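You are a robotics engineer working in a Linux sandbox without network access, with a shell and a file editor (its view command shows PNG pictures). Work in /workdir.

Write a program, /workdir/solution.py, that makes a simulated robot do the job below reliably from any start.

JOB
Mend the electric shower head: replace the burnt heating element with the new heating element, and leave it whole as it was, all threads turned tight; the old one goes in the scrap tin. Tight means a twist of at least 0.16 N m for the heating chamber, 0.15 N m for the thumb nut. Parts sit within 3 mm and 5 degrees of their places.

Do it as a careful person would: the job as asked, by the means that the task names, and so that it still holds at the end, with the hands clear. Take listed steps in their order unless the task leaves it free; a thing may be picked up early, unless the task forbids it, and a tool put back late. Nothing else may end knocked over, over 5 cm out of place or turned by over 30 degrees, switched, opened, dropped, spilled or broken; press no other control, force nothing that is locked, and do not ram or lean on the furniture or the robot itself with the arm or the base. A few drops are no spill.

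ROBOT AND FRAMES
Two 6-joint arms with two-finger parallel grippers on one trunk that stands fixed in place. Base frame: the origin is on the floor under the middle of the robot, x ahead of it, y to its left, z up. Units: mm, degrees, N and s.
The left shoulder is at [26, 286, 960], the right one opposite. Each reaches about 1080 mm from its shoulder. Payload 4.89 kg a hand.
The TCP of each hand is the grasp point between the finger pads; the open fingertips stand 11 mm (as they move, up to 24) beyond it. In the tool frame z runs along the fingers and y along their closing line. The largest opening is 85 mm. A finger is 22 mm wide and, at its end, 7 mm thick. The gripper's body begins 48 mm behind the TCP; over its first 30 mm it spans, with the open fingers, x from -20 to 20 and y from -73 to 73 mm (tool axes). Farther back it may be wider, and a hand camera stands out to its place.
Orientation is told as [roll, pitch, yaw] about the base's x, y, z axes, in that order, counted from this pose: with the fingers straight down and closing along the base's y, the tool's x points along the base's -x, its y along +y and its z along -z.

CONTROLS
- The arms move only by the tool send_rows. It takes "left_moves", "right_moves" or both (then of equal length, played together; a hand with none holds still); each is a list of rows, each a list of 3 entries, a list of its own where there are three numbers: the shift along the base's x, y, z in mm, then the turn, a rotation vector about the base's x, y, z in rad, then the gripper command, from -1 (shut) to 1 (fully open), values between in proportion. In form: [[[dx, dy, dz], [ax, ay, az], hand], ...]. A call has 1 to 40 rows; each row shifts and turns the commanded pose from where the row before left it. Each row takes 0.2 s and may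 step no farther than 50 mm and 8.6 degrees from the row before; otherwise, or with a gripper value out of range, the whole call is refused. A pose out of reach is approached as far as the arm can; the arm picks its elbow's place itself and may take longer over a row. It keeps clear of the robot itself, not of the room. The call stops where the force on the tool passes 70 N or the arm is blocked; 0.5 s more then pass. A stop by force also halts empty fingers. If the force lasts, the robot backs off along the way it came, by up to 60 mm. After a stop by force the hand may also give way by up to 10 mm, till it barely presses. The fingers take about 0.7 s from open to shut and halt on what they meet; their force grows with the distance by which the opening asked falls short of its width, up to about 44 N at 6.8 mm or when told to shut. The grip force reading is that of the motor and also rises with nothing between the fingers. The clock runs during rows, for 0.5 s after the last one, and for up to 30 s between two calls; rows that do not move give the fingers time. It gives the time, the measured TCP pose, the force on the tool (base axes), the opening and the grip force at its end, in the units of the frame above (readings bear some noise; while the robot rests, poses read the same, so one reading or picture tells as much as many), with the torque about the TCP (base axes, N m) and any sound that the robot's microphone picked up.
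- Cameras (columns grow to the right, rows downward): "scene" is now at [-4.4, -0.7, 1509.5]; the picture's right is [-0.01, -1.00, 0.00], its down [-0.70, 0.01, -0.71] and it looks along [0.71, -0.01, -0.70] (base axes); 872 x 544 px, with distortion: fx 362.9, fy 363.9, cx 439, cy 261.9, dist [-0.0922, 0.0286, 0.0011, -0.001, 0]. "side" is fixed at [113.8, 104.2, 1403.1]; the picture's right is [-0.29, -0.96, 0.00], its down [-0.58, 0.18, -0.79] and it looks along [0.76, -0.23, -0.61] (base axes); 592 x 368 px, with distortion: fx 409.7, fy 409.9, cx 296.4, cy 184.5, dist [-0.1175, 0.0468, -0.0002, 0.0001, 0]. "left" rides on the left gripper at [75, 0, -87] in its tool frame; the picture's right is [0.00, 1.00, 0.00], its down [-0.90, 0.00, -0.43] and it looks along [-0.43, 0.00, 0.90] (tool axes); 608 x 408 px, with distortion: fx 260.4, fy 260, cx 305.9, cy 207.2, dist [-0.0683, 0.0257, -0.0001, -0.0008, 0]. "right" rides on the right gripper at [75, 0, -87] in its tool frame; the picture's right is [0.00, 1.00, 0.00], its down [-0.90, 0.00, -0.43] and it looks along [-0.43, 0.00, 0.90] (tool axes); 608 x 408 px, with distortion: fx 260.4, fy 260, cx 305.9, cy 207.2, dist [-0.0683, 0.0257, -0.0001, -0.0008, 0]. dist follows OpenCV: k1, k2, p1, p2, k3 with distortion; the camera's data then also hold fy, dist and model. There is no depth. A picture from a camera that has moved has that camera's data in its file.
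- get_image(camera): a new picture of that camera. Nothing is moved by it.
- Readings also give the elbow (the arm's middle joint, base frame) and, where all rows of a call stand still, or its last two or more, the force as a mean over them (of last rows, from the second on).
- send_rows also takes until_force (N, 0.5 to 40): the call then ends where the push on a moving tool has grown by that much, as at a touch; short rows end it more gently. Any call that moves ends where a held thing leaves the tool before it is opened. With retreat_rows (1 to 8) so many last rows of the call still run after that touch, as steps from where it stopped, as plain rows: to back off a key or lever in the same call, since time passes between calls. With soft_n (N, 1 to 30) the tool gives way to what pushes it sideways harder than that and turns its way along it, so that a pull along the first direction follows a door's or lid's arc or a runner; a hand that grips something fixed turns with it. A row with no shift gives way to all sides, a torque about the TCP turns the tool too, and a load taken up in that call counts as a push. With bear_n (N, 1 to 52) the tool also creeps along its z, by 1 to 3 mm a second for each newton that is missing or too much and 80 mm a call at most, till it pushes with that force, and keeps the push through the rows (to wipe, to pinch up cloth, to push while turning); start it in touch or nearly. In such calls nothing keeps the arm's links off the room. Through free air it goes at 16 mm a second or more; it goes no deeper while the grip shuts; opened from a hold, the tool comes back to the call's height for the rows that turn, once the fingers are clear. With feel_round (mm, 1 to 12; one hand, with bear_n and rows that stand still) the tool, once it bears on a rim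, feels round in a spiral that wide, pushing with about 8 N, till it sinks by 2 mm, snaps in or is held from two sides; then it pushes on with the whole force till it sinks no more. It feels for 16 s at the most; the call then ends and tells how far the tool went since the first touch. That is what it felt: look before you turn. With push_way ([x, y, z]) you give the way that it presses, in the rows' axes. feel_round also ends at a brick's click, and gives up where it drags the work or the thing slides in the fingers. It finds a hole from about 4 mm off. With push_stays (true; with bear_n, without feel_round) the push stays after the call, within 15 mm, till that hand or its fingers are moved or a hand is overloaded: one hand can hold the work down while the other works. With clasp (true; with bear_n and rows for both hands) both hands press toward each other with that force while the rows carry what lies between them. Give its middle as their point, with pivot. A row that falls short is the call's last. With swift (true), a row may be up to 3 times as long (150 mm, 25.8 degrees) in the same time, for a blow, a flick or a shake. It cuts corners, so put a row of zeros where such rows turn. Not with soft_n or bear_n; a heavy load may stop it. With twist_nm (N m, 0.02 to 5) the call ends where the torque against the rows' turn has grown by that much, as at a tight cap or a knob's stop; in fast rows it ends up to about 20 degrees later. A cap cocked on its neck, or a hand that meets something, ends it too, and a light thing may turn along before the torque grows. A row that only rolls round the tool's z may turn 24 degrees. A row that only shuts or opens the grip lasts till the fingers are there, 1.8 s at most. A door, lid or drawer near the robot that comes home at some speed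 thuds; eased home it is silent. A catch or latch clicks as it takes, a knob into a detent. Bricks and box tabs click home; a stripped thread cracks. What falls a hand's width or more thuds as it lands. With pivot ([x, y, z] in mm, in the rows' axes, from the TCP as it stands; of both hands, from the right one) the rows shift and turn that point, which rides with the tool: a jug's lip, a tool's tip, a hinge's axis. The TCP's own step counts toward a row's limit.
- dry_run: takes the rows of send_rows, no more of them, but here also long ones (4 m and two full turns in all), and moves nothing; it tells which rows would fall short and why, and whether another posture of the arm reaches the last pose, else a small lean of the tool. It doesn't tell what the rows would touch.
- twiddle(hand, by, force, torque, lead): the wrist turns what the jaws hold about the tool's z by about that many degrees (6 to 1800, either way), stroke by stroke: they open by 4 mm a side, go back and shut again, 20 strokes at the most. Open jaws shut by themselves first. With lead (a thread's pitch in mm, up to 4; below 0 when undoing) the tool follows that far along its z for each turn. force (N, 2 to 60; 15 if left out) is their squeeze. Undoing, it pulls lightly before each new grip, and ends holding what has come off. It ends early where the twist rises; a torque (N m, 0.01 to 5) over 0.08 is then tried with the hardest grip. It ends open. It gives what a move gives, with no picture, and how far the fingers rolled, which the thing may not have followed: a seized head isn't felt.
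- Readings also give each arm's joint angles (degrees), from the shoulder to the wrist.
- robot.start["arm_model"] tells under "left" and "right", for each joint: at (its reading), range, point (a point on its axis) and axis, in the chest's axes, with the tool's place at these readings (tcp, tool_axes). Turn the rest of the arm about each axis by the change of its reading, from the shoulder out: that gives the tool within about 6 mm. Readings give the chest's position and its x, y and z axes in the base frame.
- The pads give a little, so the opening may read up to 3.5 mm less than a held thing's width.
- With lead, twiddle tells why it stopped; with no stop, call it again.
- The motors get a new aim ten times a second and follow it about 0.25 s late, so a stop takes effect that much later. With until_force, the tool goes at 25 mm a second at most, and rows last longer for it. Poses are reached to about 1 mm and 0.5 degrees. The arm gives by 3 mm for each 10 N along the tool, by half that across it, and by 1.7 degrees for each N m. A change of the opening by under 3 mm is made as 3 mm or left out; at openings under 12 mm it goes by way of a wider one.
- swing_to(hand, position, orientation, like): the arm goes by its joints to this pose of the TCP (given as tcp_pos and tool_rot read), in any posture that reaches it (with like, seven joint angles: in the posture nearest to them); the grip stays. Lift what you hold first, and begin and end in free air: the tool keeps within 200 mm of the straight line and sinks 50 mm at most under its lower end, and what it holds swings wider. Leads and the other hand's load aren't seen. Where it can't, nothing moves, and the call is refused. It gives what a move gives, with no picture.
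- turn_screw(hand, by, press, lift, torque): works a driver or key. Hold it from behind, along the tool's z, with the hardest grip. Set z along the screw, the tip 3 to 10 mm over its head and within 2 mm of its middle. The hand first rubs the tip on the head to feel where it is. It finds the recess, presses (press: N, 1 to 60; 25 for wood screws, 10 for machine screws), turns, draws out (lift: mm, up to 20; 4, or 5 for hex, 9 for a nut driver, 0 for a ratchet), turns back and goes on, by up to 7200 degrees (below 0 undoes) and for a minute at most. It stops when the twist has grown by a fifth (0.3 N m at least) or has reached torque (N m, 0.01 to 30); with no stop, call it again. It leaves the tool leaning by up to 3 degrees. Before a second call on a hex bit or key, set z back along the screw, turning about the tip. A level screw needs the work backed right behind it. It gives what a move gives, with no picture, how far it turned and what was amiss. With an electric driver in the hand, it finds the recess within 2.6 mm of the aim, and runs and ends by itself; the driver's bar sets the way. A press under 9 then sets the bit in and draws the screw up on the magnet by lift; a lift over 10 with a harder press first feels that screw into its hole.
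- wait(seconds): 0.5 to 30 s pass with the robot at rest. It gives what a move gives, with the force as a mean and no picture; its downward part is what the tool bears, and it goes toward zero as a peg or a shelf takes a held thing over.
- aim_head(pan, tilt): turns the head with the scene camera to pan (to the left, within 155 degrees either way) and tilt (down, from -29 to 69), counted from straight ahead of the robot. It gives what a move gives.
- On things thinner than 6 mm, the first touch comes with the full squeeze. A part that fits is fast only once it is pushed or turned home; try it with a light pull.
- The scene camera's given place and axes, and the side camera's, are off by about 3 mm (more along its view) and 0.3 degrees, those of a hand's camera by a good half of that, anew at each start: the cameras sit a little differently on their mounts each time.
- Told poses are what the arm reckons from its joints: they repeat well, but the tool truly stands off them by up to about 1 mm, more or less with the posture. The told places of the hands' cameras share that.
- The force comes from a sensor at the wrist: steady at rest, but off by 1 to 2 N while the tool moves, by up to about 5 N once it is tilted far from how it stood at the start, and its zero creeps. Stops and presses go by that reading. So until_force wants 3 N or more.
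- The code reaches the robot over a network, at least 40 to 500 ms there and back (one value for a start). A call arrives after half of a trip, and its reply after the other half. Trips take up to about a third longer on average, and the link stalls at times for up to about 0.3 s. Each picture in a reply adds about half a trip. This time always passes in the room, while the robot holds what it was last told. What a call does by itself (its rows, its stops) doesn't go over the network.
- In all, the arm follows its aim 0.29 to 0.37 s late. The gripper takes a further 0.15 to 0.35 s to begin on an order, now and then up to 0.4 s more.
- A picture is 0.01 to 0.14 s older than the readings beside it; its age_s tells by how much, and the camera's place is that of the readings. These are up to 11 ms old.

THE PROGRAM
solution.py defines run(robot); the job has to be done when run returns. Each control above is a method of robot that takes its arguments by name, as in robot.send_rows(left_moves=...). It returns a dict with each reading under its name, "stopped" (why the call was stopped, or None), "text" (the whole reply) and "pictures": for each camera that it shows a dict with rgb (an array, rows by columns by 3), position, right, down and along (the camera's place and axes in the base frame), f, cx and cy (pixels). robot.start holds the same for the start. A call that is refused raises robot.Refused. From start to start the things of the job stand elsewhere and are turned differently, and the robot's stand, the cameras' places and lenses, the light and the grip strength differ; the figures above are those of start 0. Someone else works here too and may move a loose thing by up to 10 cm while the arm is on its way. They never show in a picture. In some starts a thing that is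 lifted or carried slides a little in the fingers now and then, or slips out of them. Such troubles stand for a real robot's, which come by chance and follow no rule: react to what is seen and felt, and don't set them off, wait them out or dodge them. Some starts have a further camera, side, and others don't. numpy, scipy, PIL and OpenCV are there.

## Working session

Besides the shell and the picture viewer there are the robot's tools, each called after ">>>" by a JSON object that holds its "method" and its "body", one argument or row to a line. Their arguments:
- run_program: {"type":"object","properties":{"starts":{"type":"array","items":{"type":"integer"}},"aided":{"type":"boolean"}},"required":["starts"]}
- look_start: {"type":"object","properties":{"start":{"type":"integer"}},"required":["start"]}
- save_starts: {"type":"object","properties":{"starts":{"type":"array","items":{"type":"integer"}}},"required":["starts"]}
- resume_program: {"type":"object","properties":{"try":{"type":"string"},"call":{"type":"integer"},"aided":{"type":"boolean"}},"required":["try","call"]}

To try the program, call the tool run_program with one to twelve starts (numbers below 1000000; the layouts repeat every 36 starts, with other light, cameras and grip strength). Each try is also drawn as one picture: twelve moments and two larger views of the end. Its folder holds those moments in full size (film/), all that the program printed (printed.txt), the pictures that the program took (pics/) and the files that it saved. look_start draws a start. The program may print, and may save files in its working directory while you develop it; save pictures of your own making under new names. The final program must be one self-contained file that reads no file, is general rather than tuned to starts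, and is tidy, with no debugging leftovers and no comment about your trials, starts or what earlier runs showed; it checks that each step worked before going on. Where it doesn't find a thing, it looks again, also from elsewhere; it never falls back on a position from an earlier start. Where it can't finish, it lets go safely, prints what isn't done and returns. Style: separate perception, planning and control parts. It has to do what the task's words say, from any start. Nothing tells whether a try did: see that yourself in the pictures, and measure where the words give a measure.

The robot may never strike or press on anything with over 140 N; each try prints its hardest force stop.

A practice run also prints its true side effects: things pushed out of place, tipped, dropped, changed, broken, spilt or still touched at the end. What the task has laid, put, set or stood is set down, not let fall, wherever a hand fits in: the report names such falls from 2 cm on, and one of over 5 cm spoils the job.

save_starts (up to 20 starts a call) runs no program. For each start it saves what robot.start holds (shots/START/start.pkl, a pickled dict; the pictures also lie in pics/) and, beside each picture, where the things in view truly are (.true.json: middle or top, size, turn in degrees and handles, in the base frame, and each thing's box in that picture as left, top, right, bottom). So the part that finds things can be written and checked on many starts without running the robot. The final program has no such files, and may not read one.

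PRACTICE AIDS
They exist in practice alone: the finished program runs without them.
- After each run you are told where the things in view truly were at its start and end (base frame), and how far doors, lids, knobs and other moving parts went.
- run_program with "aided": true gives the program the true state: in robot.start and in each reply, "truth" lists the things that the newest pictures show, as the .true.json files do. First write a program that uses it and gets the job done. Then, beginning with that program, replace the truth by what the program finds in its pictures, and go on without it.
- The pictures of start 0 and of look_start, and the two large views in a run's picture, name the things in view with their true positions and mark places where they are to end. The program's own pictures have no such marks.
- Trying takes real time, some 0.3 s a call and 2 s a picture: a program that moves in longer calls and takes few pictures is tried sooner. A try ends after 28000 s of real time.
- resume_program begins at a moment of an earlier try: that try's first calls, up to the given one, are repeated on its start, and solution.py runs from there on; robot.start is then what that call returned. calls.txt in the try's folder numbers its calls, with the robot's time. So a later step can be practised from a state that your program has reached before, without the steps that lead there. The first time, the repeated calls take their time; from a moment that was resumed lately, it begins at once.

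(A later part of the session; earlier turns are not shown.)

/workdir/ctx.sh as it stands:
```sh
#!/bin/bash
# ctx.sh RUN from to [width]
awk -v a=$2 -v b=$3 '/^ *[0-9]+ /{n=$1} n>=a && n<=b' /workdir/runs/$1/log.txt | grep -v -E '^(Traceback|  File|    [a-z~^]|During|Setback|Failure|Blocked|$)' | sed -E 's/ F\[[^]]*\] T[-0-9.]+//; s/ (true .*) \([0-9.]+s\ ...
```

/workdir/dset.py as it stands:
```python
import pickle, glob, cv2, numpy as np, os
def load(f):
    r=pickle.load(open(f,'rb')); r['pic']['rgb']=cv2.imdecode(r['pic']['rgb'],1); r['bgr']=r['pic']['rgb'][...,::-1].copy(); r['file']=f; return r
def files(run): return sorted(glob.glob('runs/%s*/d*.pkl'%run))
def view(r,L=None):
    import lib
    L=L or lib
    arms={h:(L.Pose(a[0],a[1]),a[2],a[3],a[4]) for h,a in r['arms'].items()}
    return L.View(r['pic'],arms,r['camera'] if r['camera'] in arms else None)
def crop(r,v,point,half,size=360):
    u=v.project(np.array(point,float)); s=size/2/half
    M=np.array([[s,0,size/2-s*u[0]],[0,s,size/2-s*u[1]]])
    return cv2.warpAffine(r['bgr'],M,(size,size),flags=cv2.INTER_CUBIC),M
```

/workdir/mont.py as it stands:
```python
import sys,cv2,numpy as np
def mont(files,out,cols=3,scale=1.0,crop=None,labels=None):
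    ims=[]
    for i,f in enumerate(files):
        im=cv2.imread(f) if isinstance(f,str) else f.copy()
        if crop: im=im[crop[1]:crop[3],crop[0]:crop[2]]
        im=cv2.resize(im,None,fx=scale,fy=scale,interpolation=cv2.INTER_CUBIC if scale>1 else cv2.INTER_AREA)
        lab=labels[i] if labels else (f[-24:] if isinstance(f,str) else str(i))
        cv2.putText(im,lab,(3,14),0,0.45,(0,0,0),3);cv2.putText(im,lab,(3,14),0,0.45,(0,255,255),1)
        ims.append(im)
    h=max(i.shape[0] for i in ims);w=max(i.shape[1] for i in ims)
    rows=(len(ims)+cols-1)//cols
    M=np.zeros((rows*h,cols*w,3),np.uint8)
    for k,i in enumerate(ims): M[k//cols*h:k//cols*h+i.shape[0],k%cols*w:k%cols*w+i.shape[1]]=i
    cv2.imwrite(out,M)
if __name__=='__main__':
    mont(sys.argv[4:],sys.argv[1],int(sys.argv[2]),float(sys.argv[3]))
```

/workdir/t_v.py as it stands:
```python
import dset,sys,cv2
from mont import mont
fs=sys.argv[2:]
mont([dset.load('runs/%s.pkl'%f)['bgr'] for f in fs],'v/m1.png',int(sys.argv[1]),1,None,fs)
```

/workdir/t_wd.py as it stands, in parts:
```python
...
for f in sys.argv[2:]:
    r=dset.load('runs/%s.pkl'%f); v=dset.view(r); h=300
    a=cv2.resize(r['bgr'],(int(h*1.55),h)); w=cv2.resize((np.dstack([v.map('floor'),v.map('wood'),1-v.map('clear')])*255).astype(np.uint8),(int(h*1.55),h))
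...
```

>>> {"method": "run_program", "body": {
  "starts": [440,441,442,443,444,445,446,447,448,449,450,451],
  "aided": true
}}

```text
start 440: the program ran to its end; ended at 1206 s after 528 calls; force stops 0; side effects: none; picture: runs/027_start440/film.png
truly, at the start (base frame, mm): shower body middle [682.0, -105.0, 765.0], turned -104.0 degrees; spray face middle [678.0, -121.0, 814.0], turned -104.0 degrees; seal ring middle [678.0, -121.0, 842.0], turned -104.0 degrees; new heating element middle [625.0, 110.0, 775.0], turned -51.0 degrees; thumb nut middle [678.0, -121.0, 853.0], turned -104.0 degrees; scrap tin top [1011.0, -229.0, 744.0], turned -29.0 degrees; spares block middle [625.0, 110.0, 750.0], turned -51.0 degrees; woven napkin middle [570.0, 460.0, 768.0], its own corners [[625.0, 475.0, 765.0], [527.0, 453.0, 740.0], [583.0, 377.0, 740.0], [668.0, 491.0, 740.0]], 23% lying open
truly, at the end (base frame, mm): shower body middle [677.0, -106.0, 765.0], turned -104.0 degrees; spray face middle [673.0, -121.0, 814.0], turned -151.0 degrees; seal ring middle [673.0, -121.0, 842.0], turned -80.0 degrees; new heating element middle [673.0, -122.0, 780.0], turned -103.0 degrees; heating chamber middle [673.0, -122.0, 804.0], turned 22.0 degrees; thumb nut middle [673.0, -122.0, 853.0], turned 167.0 degrees; burnt heating element middle [994.0, -212.0, 757.0], turned -54.0 degrees; scrap tin top [1011.0, -229.0, 744.0], turned -29.0 degrees; spares block middle [625.0, 109.0, 750.0], turned -51.0 degrees; woven napkin middle [570.0, 460.0, 768.0], its own corners [[625.0, 475.0, 765.0], [527.0, 453.0, 740.0], [583.0, 377.0, 740.0], [668.0, 491.0, 740.0]], 23% lying open; scrap tin middle [1011.0, -229.0, 756.0], turned -29.0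 degrees; leaflet middle [993.0, 129.0, 873.0], turned -46.0 degrees
[97] Setback: FAKE drop.
[126] Setback: the seal ring may have leant on the spray face's hub.
[371] Setback: FAKE drop.

start 441: the program ran to its end; ended at 282 s after 125 calls; force stops 0; side effects: none; picture: runs/027_start441/film.png
truly, at the start (base frame, mm): shower body middle [746.0, -14.0, 765.0], turned -50.0 degrees; spray face middle [757.0, -26.0, 814.0], turned -50.0 degrees; new heating element middle [626.0, 198.0, 775.0], turned -27.0 degrees; thumb nut middle [757.0, -26.0, 853.0], turned -50.0 degrees; scrap tin top [1012.0, -142.0, 744.0], turned -78.0 degrees; spares block middle [626.0, 198.0, 750.0], turned -27.0 degrees
truly, at the end (base frame, mm): shower body middle [750.0, -11.0, 765.0], turned -50.0 degrees; spray face middle [761.0, -24.0, 814.0], turned -50.0 degrees; seal ring middle [761.0, -24.0, 842.0], turned -50.0 degrees; new heating element middle [626.0, 198.0, 775.0], turned -27.0 degrees; thumb nut middle [943.0, -47.0, 752.0], turned 149.0 degrees; scrap tin top [1012.0, -142.0, 744.0], turned -78.0 degrees; spares block middle [626.0, 198.0, 750.0], turned -27.0 degrees; woven napkin middle [570.0, 531.0, 768.0], its own corners [[625.0, 546.0, 765.0], [527.0, 523.0, 740.0], [583.0, 448.0, 740.0], [668.0, 562.0, 740.0]], 23% lying open
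[84] Setback: FAKE drop.
[125] Stopped: the thumb nut is nowhere to be seen. Not done: take off the thumb nut, take off the seal ring, take off the spray face, take off the sieve disc, take off the heating chamber, scrap the burnt heating element, plug in the new heating element, put back the heating chamber, put back the sieve disc, put back the spray face, put back the seal ring, put back the thumb nut.

start 442: the program ran to its end; ended at 1053 s after 499 calls; force stops 0; side effects: none; picture: runs/027_start442/film.png
truly, at the start (base frame, mm): shower body middle [744.0, -82.0, 765.0], turned -1.0 degrees; spray face middle [760.0, -82.0, 814.0], turned -1.0 degrees; seal ring middle [760.0, -82.0, 842.0], turned -1.0 degrees; new heating element middle [655.0, 77.0, 775.0], turned -29.0 degrees; thumb nut middle [760.0, -82.0, 853.0], turned -1.0 degrees; scrap tin top [1023.0, -250.0, 744.0], turned -31.0 degrees; spares block middle [655.0, 77.0, 750.0], turned -29.0 degrees; woven napkin middle [605.0, 425.0, 768.0], its own corners [[661.0, 440.0, 765.0], [562.0, 417.0, 740.0], [618.0, 342.0, 740.0], [703.0, 456.0, 740.0]], 23% lying open; scrap tin middle [1023.0, -250.0, 756.0], turned -31.0 degrees
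truly, at the end (base frame, mm): shower body middle [744.0, -86.0, 765.0], turned -2.0 degrees; spray face middle [761.0, -86.0, 814.0], turned -3.0 degrees; seal ring middle [869.0, -209.0, 751.0], turned 113.0 degrees; new heating element middle [760.0, -87.0, 780.0], turned -1.0 degrees; heating chamber middle [760.0, -87.0, 804.0], turned 12.0 degrees; thumb nut middle [713.0, -179.0, 747.0], turned -164.0 degrees; burnt heating element middle [1000.0, -221.0, 756.0], turned -56.0 degrees; scrap tin top [1023.0, -250.0, 744.0], turned -31.0 degrees; scrap tin middle [1023.0, -250.0, 756.0], turned -31.0 degrees; woven napkin middle [605.0, 425.0, 768.0], its own corners [[661.0, 440.0, 765.0], [562.0, 417.0, 740.0], [618.0, 342.0, 740.0], [703.0, 456.0, 740.0]], 23% lying open; leaflet middle [1032.0, 107.0, 873.0], turned -42.0 degrees; spares block middle [655.0, 77.0, 750.0], turned -29.0 degrees
[80] Setback: FAKE drop.
[103] Setback: the thumb nut may have leant on the spray face's hub.
[287] Setback: the sieve disc was not where it had been.
[329] Setback: FAKE drop.
[358] Setback: the seal ring may have leant on the spray face's hub.
[366] Setback: what the right hand held has slipped out.
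[391] Setback: the seal ring was not where it had been.
[403] Setback: the seal ring was not where it had been.
[487] Setback: the seal ring did not meet the table.
[487] Stopped: the seal ring did not meet the table. Not done: put back the seal ring, put back the thumb nut.

start 443: the program ran to its end; ended at 925 s after 476 calls; force stops 0; side effects: none; picture: runs/027_start443/film.png
truly, at the start (base frame, mm): shower body middle [785.0, -100.0, 765.0], turned -23.0 degrees; spray face middle [800.0, -107.0, 814.0], turned -23.0 degrees; seal ring middle [800.0, -107.0, 842.0], turned -23.0 degrees; new heating element middle [619.0, 100.0, 775.0], turned -56.0 degrees; thumb nut middle [800.0, -107.0, 853.0], turned -23.0 degrees; scrap tin top [1001.0, -241.0, 744.0], turned -52.0 degrees; spares block middle [619.0, 100.0, 750.0], turned -56.0 degrees; leaflet middle [1008.0, 136.0, 873.0], turned -44.0 degrees
truly, at the end (base frame, mm): shower body middle [784.0, -100.0, 765.0], turned -23.0 degrees; spray face middle [799.0, -106.0, 814.0], turned -32.0 degrees; seal ring middle [799.0, -106.0, 842.0], turned -30.0 degrees; new heating element middle [799.0, -106.0, 780.0], turned -22.0 degrees; heating chamber middle [799.0, -106.0, 804.0], turned -46.0 degrees; thumb nut middle [799.0, -106.0, 853.0], turned -20.0 degrees; burnt heating element middle [973.0, -208.0, 756.0], turned 125.0 degrees; scrap tin top [1000.0, -241.0, 744.0], turned -52.0 degrees; scrap tin middle [1000.0, -241.0, 756.0], turned -52.0 degrees; woven napkin middle [570.0, 460.0, 768.0], its own corners [[625.0, 475.0, 765.0], [527.0, 453.0, 740.0], [583.0, 377.0, 740.0], [668.0, 491.0, 740.0]], 23% lying open; leaflet middle [1008.0, 136.0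, 873.0], turned -44.0 degrees; spares block middle [619.0, 99.0, 750.0], turned -56.0 degrees
[93] Setback: FAKE drop.
[273] Setback: the sieve disc was not where it had been.
[383] Setback: the seal ring did not go into its place.

start 444: the program ran to its end; ended at 373 s after 156 calls; force stops 0; side effects: none; picture: runs/027_start444/film.png
truly, at the start (base frame, mm): shower body middle [832.0, -116.0, 765.0], turned -82.0 degrees; spray face middle [834.0, -132.0, 814.0], turned -82.0 degrees; seal ring middle [834.0, -132.0, 842.0], turned -82.0 degrees; new heating element middle [627.0, 113.0, 775.0], turned -50.0 degrees; thumb nut middle [834.0, -132.0, 853.0], turned -82.0 degrees; scrap tin top [999.0, -231.0, 744.0], turned -67.0 degrees; spares block middle [627.0, 113.0, 750.0], turned -50.0 degrees
truly, at the end (base frame, mm): shower body middle [830.0, -117.0, 765.0], turned -82.0 degrees; spray face middle [824.0, -145.0, 825.0], turned -53.0 degrees; seal ring middle [748.0, -204.0, 744.0], turned -127.0 degrees; new heating element middle [627.0, 113.0, 775.0], turned -50.0 degrees; thumb nut middle [725.0, -133.0, 747.0], turned 124.0 degrees; scrap tin top [999.0, -231.0, 744.0], turned -67.0 degrees; woven napkin middle [570.0, 460.0, 768.0], its own corners [[625.0, 475.0, 765.0], [527.0, 453.0, 740.0], [583.0, 377.0, 740.0], [668.0, 491.0, 740.0]], 23% lying open; spares block middle [627.0, 113.0, 750.0], turned -50.0 degrees
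[113] Setback: FAKE drop.
[156] Stopped: the spray face is nowhere to be seen. Not done: take off the spray face, take off the sieve disc, take off the heating chamber, scrap the burnt heating element, plug in the new heating element, put back the heating chamber, put back the sieve disc, put back the spray face, put back the seal ring, put back the thumb nut.

start 445: the program ran to its end; ended at 925 s after 433 calls; force stops 0; side effects: none; picture: runs/027_start445/film.png
truly, at the start (base frame, mm): shower body middle [755.0, -125.0, 765.0], turned -29.0 degrees; spray face middle [770.0, -133.0, 814.0], turned -29.0 degrees; seal ring middle [770.0, -133.0, 842.0], turned -29.0 degrees; new heating element middle [632.0, 117.0, 775.0], turned -72.0 degrees; thumb nut middle [770.0, -133.0, 853.0], turned -29.0 degrees; scrap tin top [1021.0, -224.0, 744.0], turned -55.0 degrees; spares block middle [632.0, 117.0, 750.0], turned -72.0 degrees
truly, at the end (base frame, mm): shower body middle [754.0, -126.0, 765.0], turned -29.0 degrees; spray face middle [768.0, -134.0, 814.0], turned -38.0 degrees; seal ring middle [769.0, -134.0, 842.0], turned -41.0 degrees; new heating element middle [769.0, -134.0, 780.0], turned -27.0 degrees; heating chamber middle [769.0, -134.0, 804.0], turned -6.0 degrees; thumb nut middle [769.0, -134.0, 853.0], turned 108.0 degrees; burnt heating element middle [1000.0, -204.0, 757.0], turned -58.0 degrees; scrap tin top [1021.0, -224.0, 744.0], turned -55.0 degrees; woven napkin middle [570.0, 460.0, 768.0], its own corners [[625.0, 475.0, 765.0], [527.0, 453.0, 740.0], [583.0, 377.0, 740.0], [668.0, 491.0, 740.0]], 23% lying open; scrap tin middle [1021.0, -224.0, 756.0], turned -55.0 degrees; leaflet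 middle [976.0, 126.0, 873.0], turned -38.0 degrees; spares block middle [632.0, 118.0, 750.0], turned -72.0 degrees
[163] Setback: FAKE drop.
[291] Setback: FAKE drop.

start 446: the program ran to its end; ended at 852 s after 418 calls; force stops 0; side effects: none; picture: runs/027_start446/film.png
truly, at the start (base frame, mm): shower body middle [837.0, -203.0, 765.0], turned -11.0 degrees; spray face middle [854.0, -206.0, 814.0], turned -11.0 degrees; seal ring middle [854.0, -206.0, 842.0], turned -11.0 degrees; new heating element middle [671.0, 108.0, 775.0], turned -54.0 degrees; thumb nut middle [854.0, -206.0, 853.0], turned -11.0 degrees; scrap tin top [1070.0, -241.0, 744.0], turned -25.0 degrees; spares block middle [671.0, 108.0, 750.0], turned -54.0 degrees
truly, at the end (base frame, mm): shower body middle [835.0, -210.0, 765.0], turned -12.0 degrees; spray face middle [851.0, -214.0, 814.0], turned -18.0 degrees; new heating element middle [852.0, -213.0, 780.0], turned -11.0 degrees; heating chamber middle [852.0, -213.0, 804.0], turned -10.0 degrees; thumb nut middle [852.0, -213.0, 853.0], turned 120.0 degrees; burnt heating element middle [1053.0, -227.0, 757.0], turned -55.0 degrees; scrap tin top [1070.0, -241.0, 744.0], turned -25.0 degrees; scrap tin middle [1070.0, -241.0, 756.0], turned -25.0 degrees; woven napkin middle [640.0, 460.0, 768.0], its own corners [[696.0, 475.0, 765.0], [598.0, 453.0, 740.0], [654.0, 377.0, 740.0], [738.0, 491.0, 740.0]], 23% lying open; leaflet middle [1067.0, 120.0, 873.0], turned -44.0 degrees; spares block middle [670.0, 108.0, 750.0], turned -54.0 degrees
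[176] Setback: FAKE drop.

start 447: the program ran to its end; ended at 764 s after 376 calls; force stops 0; side effects: none; picture: runs/027_start447/film.png
truly, at the start (base frame, mm): shower body middle [706.0, -31.0, 765.0], turned -12.0 degrees; spray face middle [722.0, -34.0, 814.0], turned -12.0 degrees; seal ring middle [722.0, -34.0, 842.0], turned -12.0 degrees; new heating element middle [589.0, 113.0, 775.0], turned -36.0 degrees; thumb nut middle [722.0, -34.0, 853.0], turned -12.0 degrees; scrap tin top [1004.0, -253.0, 744.0], turned -39.0 degrees; spares block middle [589.0, 113.0, 750.0], turned -36.0 degrees; woven napkin middle [570.0, 460.0, 768.0], its own corners [[625.0, 475.0, 765.0], [527.0, 453.0, 740.0], [583.0, 377.0, 740.0], [668.0, 491.0, 740.0]], 23% lying open; leaflet middle [999.0, 135.0, 873.0], turned -41.0 degrees
truly, at the end (base frame, mm): shower body middle [706.0, -31.0, 765.0], turned -12.0 degrees; spray face middle [722.0, -35.0, 814.0], turned -22.0 degrees; seal ring middle [722.0, -34.0, 842.0], turned -25.0 degrees; new heating element middle [722.0, -34.0, 780.0], turned -13.0 degrees; heating chamber middle [722.0, -34.0, 804.0], turned 140.0 degrees; thumb nut middle [722.0, -34.0, 853.0], turned 118.0 degrees; burnt heating element middle [977.0, -239.0, 757.0], turned -39.0 degrees; scrap tin top [1004.0, -254.0, 744.0], turned -39.0 degrees; spares block middle [590.0, 113.0, 750.0], turned -36.0 degrees; woven napkin middle [570.0, 460.0, 768.0], its own corners [[625.0, 475.0, 765.0], [527.0, 453.0, 740.0], [583.0, 377.0, 740.0], [668.0, 491.0, 740.0]], 23% lying open; leaflet middle [999.0, 135.0, 873.0], turned -41.0 degrees; scrap tin middle [1004.0, -254.0, 756.0], turned -39.0 degrees
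[192] Setback: FAKE drop.

start 448: the program ran to its end; ended at 916 s after 426 calls; force stops 0; side effects: none; picture: runs/027_start448/film.png
truly, at the start (base frame, mm): shower body middle [605.0, -501.0, 765.0], turned -86.0 degrees; spray face middle [606.0, -518.0, 814.0], turned -86.0 degrees; seal ring middle [606.0, -518.0, 842.0], turned -86.0 degrees; new heating element middle [547.0, -252.0, 775.0], turned -85.0 degrees; thumb nut middle [606.0, -518.0, 853.0], turned -86.0 degrees; scrap tin top [601.0, -761.0, 744.0], turned -83.0 degrees; spares block middle [547.0, -252.0, 750.0], turned -85.0 degrees
truly, at the end (base frame, mm): shower body middle [607.0, -502.0, 765.0], turned -85.0 degrees; spray face middle [608.0, -519.0, 814.0], turned -90.0 degrees; seal ring middle [608.0, -519.0, 842.0], turned -92.0 degrees; new heating element middle [608.0, -518.0, 780.0], turned -84.0 degrees; heating chamber middle [608.0, -518.0, 804.0], turned 22.0 degrees; thumb nut middle [608.0, -518.0, 853.0], turned -175.0 degrees; scrap tin top [601.0, -761.0, 744.0], turned -83.0 degrees; leaflet middle [841.0, -490.0, 873.0], turned -75.0 degrees; scrap tin middle [601.0, -761.0, 756.0], turned -83.0 degrees; spares block middle [547.0, -252.0, 750.0], turned -85.0 degrees
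[227] Setback: FAKE drop.
[300] Setback: FAKE drop.

start 449: the program ran to its end; ended at 4099 s after 1689 calls; force stops 0; side effects: none; picture: runs/027_start449/film.png
truly, at the start (base frame, mm): shower body middle [801.0, -77.0, 765.0], turned 22.0 degrees; spray face middle [817.0, -71.0, 814.0], turned 22.0 degrees; seal ring middle [817.0, -71.0, 842.0], turned 22.0 degrees; new heating element middle [609.0, 105.0, 775.0], turned -36.0 degrees; thumb nut middle [817.0, -71.0, 853.0], turned 22.0 degrees; scrap tin top [1019.0, -235.0, 744.0], turned -72.0 degrees; spares block middle [609.0, 105.0, 750.0], turned -36.0 degrees; woven napkin middle [570.0, 460.0, 768.0], its own corners [[625.0, 475.0, 765.0], [527.0, 453.0, 740.0], [583.0, 377.0, 740.0], [668.0, 491.0, 740.0]], 23% lying open
truly, at the end (base frame, mm): shower body middle [802.0, -78.0, 765.0], turned 22.0 degrees; spray face middle [817.0, -72.0, 814.0], turned 155.0 degrees; seal ring middle [817.0, -72.0, 842.0], turned -7.0 degrees; new heating element middle [817.0, -72.0, 780.0], turned -157.0 degrees; heating chamber middle [817.0, -72.0, 804.0], turned -129.0 degrees; thumb nut middle [950.0, -348.0, 747.0], turned 138.0 degrees; burnt heating element middle [1014.0, -249.0, 757.0], turned 107.0 degrees; scrap tin top [1019.0, -235.0, 744.0], turned -72.0 degrees; leaflet middle [986.0, 120.0, 873.0], turned -46.0 degrees; scrap tin middle [1019.0, -235.0, 756.0], turned -72.0 degrees; woven napkin middle [570.0, 460.0, 768.0], its own corners [[625.0, 475.0, 765.0], [527.0, 453.0, 740.0], [583.0, 377.0, 740.0], [668.0, 491.0, 740.0]], 23% lying open; spares block middle [609.0, 105.0, 750.0], turned -36.0 degrees
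[83] Setback: FAKE drop.
[108] Setback: the thumb nut may have leant on the spray face's hub.
[136] Setback: FAKE drop.
[164] Setback: the seal ring may have leant on the spray face's hub.
[621] Setback: the thumb nut did not go into its place.
[835] Setback: the thumb nut did not go into its place.
[1047] Setback: the thumb nut did not go into its place.
[1258] Setback: the thumb nut did not go into its place.
[1469] Setback: the thumb nut did not go into its place.
[1681] Setback: the thumb nut did not go into its place.
[1681] Stopped: the thumb nut did not go into its place. Not done: put back the thumb nut.

start 450: the program ran to its end; ended at 928 s after 463 calls; force stops 0; side effects: none; picture: runs/027_start450/film.png
truly, at the start (base frame, mm): shower body middle [786.0, -200.0, 765.0], turned -121.0 degrees; spray face middle [778.0, -214.0, 814.0], turned -121.0 degrees; seal ring middle [778.0, -214.0, 842.0], turned -121.0 degrees; new heating element middle [658.0, 26.0, 775.0], turned -64.0 degrees; thumb nut middle [778.0, -214.0, 853.0], turned -121.0 degrees; scrap tin top [1035.0, -362.0, 744.0], turned -34.0 degrees; spares block middle [658.0, 26.0, 750.0], turned -64.0 degrees; woven napkin middle [605.0, 354.0, 768.0], its own corners [[661.0, 369.0, 765.0], [562.0, 347.0, 740.0], [618.0, 271.0, 740.0], [703.0, 385.0, 740.0]], 23% lying open
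truly, at the end (base frame, mm): shower body middle [787.0, -201.0, 765.0], turned -122.0 degrees; spray face middle [779.0, -215.0, 814.0], turned -133.0 degrees; seal ring middle [778.0, -215.0, 842.0], turned -137.0 degrees; new heating element middle [778.0, -215.0, 780.0], turned -122.0 degrees; heating chamber middle [778.0, -215.0, 804.0], turned -10.0 degrees; thumb nut middle [778.0, -215.0, 853.0], turned -135.0 degrees; burnt heating element middle [1010.0, -335.0, 756.0], turned -55.0 degrees; scrap tin top [1035.0, -362.0, 744.0], turned -34.0 degrees; spares block middle [657.0, 27.0, 750.0], turned -64.0 degrees; woven napkin middle [605.0, 354.0, 768.0], its own corners [[661.0, 369.0, 765.0], [562.0, 347.0, 740.0], [618.0, 271.0, 740.0], [703.0, 385.0, 740.0]], 23% lying open; scrap tin middle [1035.0, -362.0, 756.0], turned -34.0 degrees; leaflet middle [1018.0, 50.0, 873.0], turned -52.0 degrees
[330] Setback: the sieve disc did not go into its place.

start 451: the program ran to its end; ended at 1179 s after 521 calls; force stops 0; side effects: none; picture: runs/027_start451/film.png
truly, at the start (base frame, mm): shower body middle [827.0, -54.0, 765.0], turned -6.0 degrees; spray face middle [844.0, -56.0, 814.0], turned -6.0 degrees; new heating element middle [616.0, 112.0, 775.0], turned -44.0 degrees; thumb nut middle [844.0, -56.0, 853.0], turned -6.0 degrees; scrap tin top [1010.0, -217.0, 744.0], turned -58.0 degrees; spares block middle [616.0, 112.0, 750.0], turned -44.0 degrees; woven napkin middle [570.0, 460.0, 768.0], its own corners [[625.0, 475.0, 765.0], [527.0, 453.0, 740.0], [583.0, 377.0, 740.0], [668.0, 491.0, 740.0]], 23% lying open
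truly, at the end (base frame, mm): shower body middle [828.0, -51.0, 765.0], turned -6.0 degrees; spray face middle [844.0, -53.0, 814.0], turned -23.0 degrees; seal ring middle [844.0, -53.0, 842.0], turned -23.0 degrees; new heating element middle [844.0, -53.0, 780.0], turned -4.0 degrees; heating chamber middle [844.0, -53.0, 804.0], turned 105.0 degrees; thumb nut middle [844.0, -53.0, 853.0], turned 39.0 degrees; burnt heating element middle [992.0, -180.0, 756.0], turned 114.0 degrees; scrap tin top [1009.0, -217.0, 744.0], turned -58.0 degrees; leaflet middle [984.0, 142.0, 873.0], turned -41.0 degrees; scrap tin middle [1009.0, -217.0, 756.0], turned -58.0 degrees; woven napkin middle [570.0, 460.0, 768.0], its own corners [[625.0, 475.0, 765.0], [527.0, 453.0, 740.0], [583.0, 377.0, 740.0], [668.0, 491.0, 740.0]], 23% lying open; spares block middle [616.0, 111.0, 750.0], turned -44.0 degrees
[411] Setback: the spray face did not go into its place.
```

```bash
cd /workdir; grep -h 'NOW\|SAY' runs/027_start444/log.txt | tail -4 | cut -c1-250; echo; grep -h 'NOW thumb' runs/027_start449/log.txt | cut -c1-200 | head -4; echo; grep -h 'NOW seal\|HELD.*\|SAY' runs/027_start442/log.txt | tail -16 | cut -c1-200;  grep -h 'NOW thumb' runs/027_start441/log.txt | cut -c1-200 | head -4; grep -h 'NOW' runs/027_start440/log.txt | grep 'seal\|nut'| cut -c1-200; n=$(grep -A6 'FAKE drop' runs/027_start444/log.txt | grep -o 'PIC d[0-9]*' | head -1 | cut -c6-); echo $n; python3 t_v.py 2 027_start444/d$n 027_start444/d0$((10#$n+1)) 027_start444/d0$((10#$n+2)) 027_start444/d0$((10#$n+3))
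```

```text
101 PIC d020 right ring:g/g/_lay2/lay_aside | NOW seal ring [748.0,-204.0,744.0] tilt 0 yaw -127.0
SAY Setback: FAKE drop.
115 PIC d022 right face:locate/see_seated | NOW spray face [823.0,-144.0,825.0] tilt 53 yaw -53.0
SAY Stopped: the spray face is nowhere to be seen. Not done: take off the spray face, take off the sieve disc, take off the heating chamber, scrap the burnt heating element, plug in the new heating element, put back the heating chamber, put back the 

 86 PIC d016 right nut:locate/see_seated | NOW thumb nut [787.0,-91.0,834.0] tilt 180 yaw 70.0
108 PIC d021 right nut:pick_up/start_over/g/g/_lay2/lay_aside | NOW thumb nut [769.0,-168.0,747.0] tilt 180 yaw 115.0
121 PIC d024 right nut:g/g/_lay2/lay_aside | NOW thumb nut [720.0,-23.0,747.0] tilt 180 yaw 130.0
621 PIC d073 right nut:g/g/put_on/_lower2/lower_into_place/start_over/g/g/_lay2/lay_aside | NOW thumb nut [793.0,-228.0,747.0] tilt 180 yaw -115.0

326 PIC d058 right ring:g/over_head | HELD foot [-0.3,0.4,26.4] tilt 1 spin -180
SAY Setback: FAKE drop.
332 PIC d059 right ring:locate/see_seated | NOW seal ring [759.0,-56.0,831.0] tilt 180 yaw 17.0
354 PIC d065 right ring:pick_up/start_over/g/g/_lay2/lay_aside | HELD foot [0.4,0.2,23.9] tilt 180 spin 106
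358 PIC d066 right ring:pick_up/start_over/g/g/_lay2/lay_aside | NOW seal ring [640.0,-156.0,744.0] tilt 180 yaw 19.0
SAY Setback: the seal ring may have leant on the spray face's hub.
SAY Setback: what the right hand held has slipped out.
370 PIC d068 right ring:locate/seek_part/seek | NOW seal ring [646.0,-156.0,751.0] tilt 90 yaw -52.0
SAY Setback: the seal ring was not where it had been.
SAY Setback: the seal ring was not where it had been.
412 PIC d083 right ring:g/g/put_on/over_head/hold_head | HELD foot [1.1,-0.3,18.6] tilt 90 spin -78
416 PIC d084 right ring:g/g/put_on/over_head | HELD foot [1.7,0.1,18.8] tilt 90 spin -79
486 PIC d085 right ring:g/g/put_on/_lower2/lower_into_place/start_over/g/g/_lay2/lay_aside | HELD foot [-0.6,-0.2,10.8] tilt 83 spin -100 | NOW new heating element [761.0,-87.0,780.0] tilt 0 yaw -1.0
SAY Setback: the seal ring did not meet the table.
SAY Stopped: the seal ring did not meet the table. Not done: put back the seal ring, put back the thumb nut.
490 PIC d086 right ring:withdraw/g/g/_lay2/lay_aside | HELD foot [-1.1,0.2,11.3] tilt 83 spin -100
 28 PIC d015 right nut:take_off/over_head | NOW shower body [749.0,-12.0,765.0] tilt 0 yaw -50.0 | NOW spray face [759.0,-25.0,814.0] tilt 0 yaw -50.0 | NOW seal ring [759.0,-25.0,842.0] tilt 0 yaw -5
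 86 PIC d016 right nut:locate/see_seated | NOW spray face [761.0,-24.0,814.0] tilt 0 yaw -50.0 | NOW seal ring [761.0,-24.0,842.0] tilt 0 yaw -50.0 | NOW heating chamber [761.0,-24.0,804.0] tilt 0 yaw
 88 PIC d017 right nut:g/g/_lay2/lay_aside | NOW thumb nut [581.0,-74.0,747.0] tilt 0 yaw -180.0
100 PIC d019 right ring:locate/see_seated | NOW seal ring [704.0,-121.0,831.0] tilt 0 yaw -91.0
126 PIC d026 right ring:pick_up/start_over/g/g/_lay2/lay_aside | NOW seal ring [628.0,-26.0,744.0] tilt 0 yaw -122.0
139 PIC d029 right ring:g/g/_lay2/lay_aside | NOW seal ring [773.0,-75.0,744.0] tilt 0 yaw -109.0
360 PIC d061 right ring:g/g/put_on/leave_fitted/see_seated | NOW seal ring [674.0,-122.0,842.0] tilt 0 yaw -19.0
374 PIC d064 right nut:locate/see_seated | NOW thumb nut [674.0,-122.0,861.0] tilt 0 yaw -172.0
421 PIC d066 right nut:g/g/put_on/over_head | NOW spray face [673.0,-122.0,841.0] tilt 1 yaw 61.0 | NOW seal ring [674.0,-121.0,869.0] tilt 1 yaw 139.0 | HELD foot [0.1,-0.8,18.1] tilt 1 spin -173
522 PIC d067 right nut:g/g/put_on/leave_fitted/see_seated | NOW spray face [673.0,-121.0,814.0] tilt 0 yaw -151.0 | NOW seal ring [673.0,-121.0,842.0] tilt 0 yaw -80.0 | NOW thumb nut [673.0,-122.0,85
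022
```

View /workdir/v/m1.png

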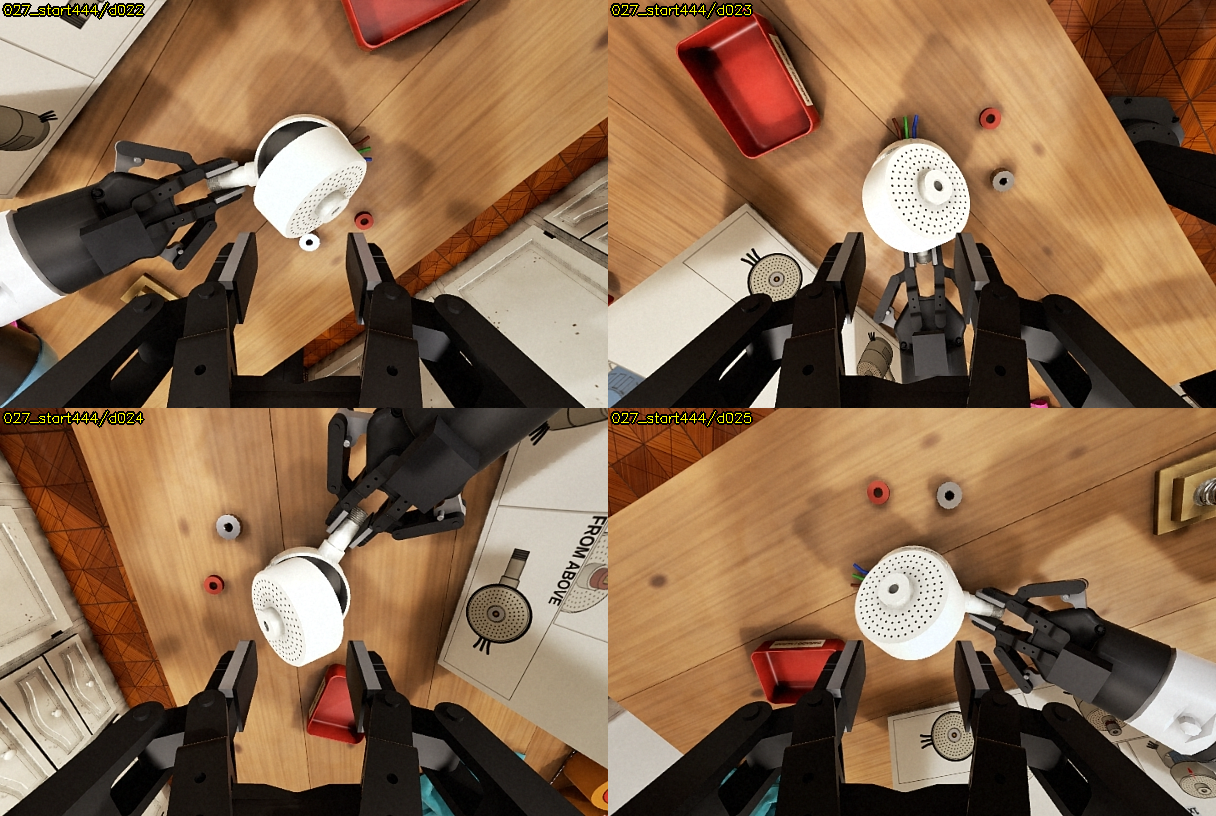

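```bash
cd /workdir; ./ctx.sh 027_start442 358 371 240; echo; ./ctx.sh 027_start440 371 430 200 | grep -v 'regrip R'| head -70
```

```text
358 PIC d066 right ring:pick_up/start_over/g/g/_lay2/lay_aside | NOW seal ring [640.0,-156.0,744.0] tilt 180 yaw 19.0
    = find_near Spot(640.7,-156.1,-268.1) true seal ring [640.0,-156.0] 19.0
SAY Setback: the seal ring may have leant on the spray face's hub.
359 786 get_clear/rise R n8 d[0.0,0.0,114.0] g39 > p[639.8,-156.5,914.0] y-88 w39.3
360 788 ring:pick_up R n2 g47 > p[639.9,-156.4,913.8] y-88 w47.2
361 790 ring:pick_up/over_part/hover/_go2 R n6 d[0.2,-0.4,-114.0] w[0,0,45] g47 > p[639.8,-156.3,799.5] y-43 w47.2
362 PIC d067 right ring:pick_up/over_part/hover
    = find_near Spot(640.6,-156.1,-268.0) true seal ring [640.0,-156.0] 19.0
363 793 ring:pick_up/close_on R n7 d[0.3,1.0,-33.6] g47 unti=8.0 > p[640.3,-156.5,766.3] y-43 w47.2
364 796 ring:pick_up/close_on R n2 g18 > p[640.3,-156.5,766.3] y-43 w20.8
365 797 ring:pick_up R n3 d[0.0,0.0,16.0] g18 > p[640.2,-156.0,781.5] y-43 w20.8
366 800 ring:g/g/put_on/over_head/_go2 R n11 d[119.7,71.0,115.9] w[0,0,-47] g18 > p[640.2,-156.0,898.4] y-44 w17.6 STOP stopped in row 6 (right hand): the held thing left the tool; the commanded pose is now the measured one
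SAY Setback: what the right hand held has slipped out.
367 802 get_clear R n2 g39 > p[640.0,-156.0,898.6] y-44 w38.4
368 803 get_clear/rise R n2 d[0.0,0.0,15.6] g39 > p[640.2,-155.9,913.9] y-44 w38.9
369 806 ring:locate/seek_part/seek/_go2 R n9 d[-27.3,-12.3,46.0] w[0,0,68] g39 > p[612.8,-168.3,959.7] y24 w38.4
370 PIC d068 right ring:locate/seek_part/seek | NOW seal ring [646.0,-156.0,751.0] tilt 90 yaw -52.0
    = find_part Spot(650.3,-154.0,0.0) true seal ring [646.0,-156.0] -52.0
371 810 ring:locate/seek_part/seek/find/_go2 R n11 d[16.5,35.8,0.0] w[0,0,-70] g39 > p[629.6,-132.2,959.7] y-46 w38.4

371 827 nut:g R n2 g0 > p[673.9,-121.5,912.6] y-63 w0.0
SAY Setback: FAKE drop.
372 829 get_clear R n2 g41 > p[674.0,-121.5,912.6] y-63 w41.3
373 830 get_clear/rise R n1 d[0.0,0.0,1.6] g41 > p[673.8,-121.5,913.7] y-63 w41.3
374 PIC d064 right nut:locate/see_seated | NOW thumb nut [674.0,-122.0,861.0] tilt 0 yaw -172.0
    = find_seated 8.1 (0.0s)
375 832 nut:take_off/over_head/_go2 R n1 d[-0.2,-0.1,-12.0] g43 > p[673.7,-121.6,901.8] y-63 w44.4
376 PIC d065 right nut:take_off/over_head
380 841 nut:take_off/unscrew/regrip/close_on R n6 d[0.0,0.0,-29.8] g39 unti=8.0 > p[673.6,-121.3,872.1] y-151 w39.2
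381 842 nut:take_off/unscrew/regrip/close_on R n2 g0 > p[673.8,-121.6,872.5] y-151 w25.9
382 845 nut:take_off/unscrew R n6 w[0,0,30] g0 > p[674.0,-121.5,872.3] y-121 w24.8
383 849 nut:take_off/unscrew R n17 d[0.0,0.0,1.0] w[0,0,302] g0 > p[674.2,-122.0,874.7] y-179 w24.8
387 858 nut:take_off/unscrew/regrip/close_on R n1 g39 unti=8.0 > p[673.3,-121.5,873.5] y-151 w39.5
388 860 nut:take_off/unscrew/regrip/close_on R n2 g0 > p[673.5,-121.7,873.8] y-151 w25.5
389 864 nut:take_off/unscrew R n19 d[0.0,0.0,1.2] w[0,0,332] g0 > p[673.7,-121.7,876.2] y-180 w25.5
393 873 nut:take_off/unscrew/regrip/close_on R n1 d[-0.5,-0.8,-1.4] g39 unti=8.0 > p[673.7,-122.1,874.2] y-152 w39.2
394 875 nut:take_off/unscrew/regrip/close_on R n2 g0 > p[673.7,-122.1,874.4] y-152 w25.5
395 880 nut:take_off/unscrew R n19 d[0.0,0.0,1.2] w[0,0,332] g0 > p[673.1,-122.0,875.6] y-179 w25.5
399 888 nut:take_off/unscrew/regrip/close_on R n1 g39 unti=8.0 > p[673.1,-122.2,876.2] y-152 w39.5
400 890 nut:take_off/unscrew/regrip/close_on R n2 g0 > p[673.1,-122.2,876.3] y-152 w25.5
401 895 nut:take_off/unscrew R n19 d[0.0,0.0,1.2] w[0,0,332] g0 > p[673.6,-122.3,877.9] y-179 w25.5
405 903 nut:take_off/unscrew/regrip/close_on R n1 d[-0.2,0.5,-1.3] g39 unti=8.0 > p[673.0,-122.1,876.9] y-151 w39.2
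406 905 nut:take_off/unscrew/regrip/close_on R n2 g0 > p[673.0,-122.1,876.9] y-151 w24.5
407 910 nut:take_off/unscrew R n19 d[0.0,0.0,1.2] w[0,0,332] g0 > p[673.1,-122.0,877.8] y-179 w24.5
411 919 nut:take_off/unscrew/regrip/close_on R n1 g39 unti=8.0 > p[672.8,-121.7,878.2] y-151 w39.5
412 921 nut:take_off/unscrew/regrip/close_on R n2 g0 > p[672.8,-121.8,878.2] y-151 w25.5
413 926 nut:take_off/unscrew R n19 d[0.0,0.0,1.2] w[0,0,332] g0 > p[672.9,-122.0,879.6] y-179 w25.5
414 927 nut:take_off/unscrew R n4 d[0.0,0.0,1.5] g0 > p[672.7,-122.0,881.3] y-180 w25.5
415 929 nut:take_off/unscrew R n4 d[0.0,0.0,1.5] g0 > p[673.0,-121.6,882.8] y-180 w25.5
416 931 nut:take_off/unscrew R n4 d[0.0,0.0,1.5] g0 > p[672.8,-121.9,884.2] y-180 w25.5
417 933 nut:take_off R n6 d[0.0,0.0,12.0] g0 > p[673.1,-122.0,896.9] y-180 w25.5
418 934 nut:take_off/rise R n1 d[0.0,0.0,3.0] g0 > p[672.8,-121.8,899.9] y-180 w25.5
419 935 nut:take_off/rise R n1 d[0.6,-0.0,-1.4] g0 > p[673.7,-122.2,898.3] y-180 w25.5
420 936 nut:g/g/put_on/over_head/_go2 R n1 d[-0.4,-0.0,0.0] g0 > p[673.0,-121.7,898.1] y-180 w25.5
421 PIC d066 right nut:g/g/put_on/over_head | NOW spray face [673.0,-122.0,841.0] tilt 1 yaw 61.0 | NOW seal ring [674.0,-121.0,869.0] tilt 1 yaw 139.0 | HELD foot [0.1,-0.8,18.1] tilt 1 spin -173
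    = find_held foot[0.3,-0.0,17.2] (0.0s)
422 939 nut:g/g/put_on/_lower2/lower_into_place R n3 g0 > p[673.1,-121.8,898.6] y-180 w25.5
423 940 nut:g/g/put_on/_lower2/lower_into_place R n3 d[0.0,-0.0,-12.3] g0 unti=6.0 > p[673.4,-121.6,885.9] y-180 w25.5
424 941 nut:g/g/put_on/_lower2/lower_into_place R n1 d[0.0,0.0,-5.0] g0 > p[673.7,-121.6,881.3] y-180 w25.5
425 943 nut:g/g/put_on/_lower2/lower_into_place R n8 d[0.0,0.0,-19.0] g0 unti=4.0 > p[673.5,-121.8,878.5] y-180 w25.2 TOUCH
426 949 nut:g/g/put_on/_lower2/lower_into_place/catch_thread R n24 w[0,0,-332] g0 bear=4.0 twis=0.11 > p[673.3,-121.8,877.1] y-152 w25.2
427 950 nut:g/g/put_on/_lower2/lower_into_place/catch_thread R n4 d[0.0,0.0,1.5] g0 > p[673.3,-121.8,877.1] y-151 w25.2
428 952 nut:g/g/put_on/_lower2/lower_into_place/catch_thread R n4 d[0.0,0.0,1.5] g0 > p[673.3,-121.8,877.2] y-151 w25.2
429 954 nut:g/g/put_on/_lower2/lower_into_place/catch_thread R n4 d[0.0,0.0,1.5] g0 > p[673.5,-122.1,880.0] y-151 w25.2
430 956 nut:g/g/put_on/_lower2/lower_into_place/catch_thread R n4 d[0.0,0.0,1.5] g0 > p[673.5,-122.1,881.3] y-151 w25.2
```

```bash
cd /workdir; grep -h 'PIC' runs/027_start441/log.txt | tail -16 | cut -c1-60 | tr '\n' ';'; cat > t_crop.py <<'E'
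import dset,sys,cv2,numpy as np
# t_crop.py cols half name run/dNNN...
cols,half,name=int(sys.argv[1]),int(sys.argv[2]),sys.argv[3]; ims=[]
for f in sys.argv[4:]:
    r=dset.load('runs/%s.pkl'%f); t=[t for n,t in r['truth'].items() if name in n]
    if not t: continue
    v=dset.view(r); im,M=dset.crop(r,v,t[0]['centre'],half,320); cv2.putText(im,'%s t%s'%(f[4:],t[0].get('tilt')),(3,14),0,.5,(255,0,0),1); ims.append(im)
while len(ims)%cols: ims.append(ims[0]*0)
cv2.imwrite('v/a.png',np.vstack([np.hstack(ims[i:i+cols]) for i in range(0,len(ims),cols)]))
E
python3 t_crop.py 5 40 nut 027_start449/d0{20,21,22,23,24} 027_start450/d0{16,17} 027_start451/d0{16,17} 027_start448/d017 027_start441/d0{16,17,18,19,20,21,22,23,24,25,26}
```

```text
 89 PIC d017 right nut:locate/see_seated; 91 PIC d018 right nut:locate/see_seated; 93 PIC d019 right nut:locate/seek_part/seek; 96 PIC d020 right nut:locate/seek_part/seek; 98 PIC d021 right nut:locate/seek_part/seek;104 PIC d022 right nut:locate/seek_part/seek;107 PIC d023 right nut:locate/seek_part/seek;109 PIC d024 right nut:locate/seek_part/seek;111 PIC d025 right nut:locate/seek_part/seek;113 PIC d026 right nut:locate/seek_part/seek;115 PIC d027 right nut:locate/seek_part/seek;117 PIC d028 right nut:locate/seek_part/seek;119 PIC d029 right nut:locate/seek_part/seek;121 PIC d030 right nut:locate/seek_part/seek;123 PIC d031 right nut:locate/seek_part/seek;125 PIC d032 right nut:locate/seek_part/seek;
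```

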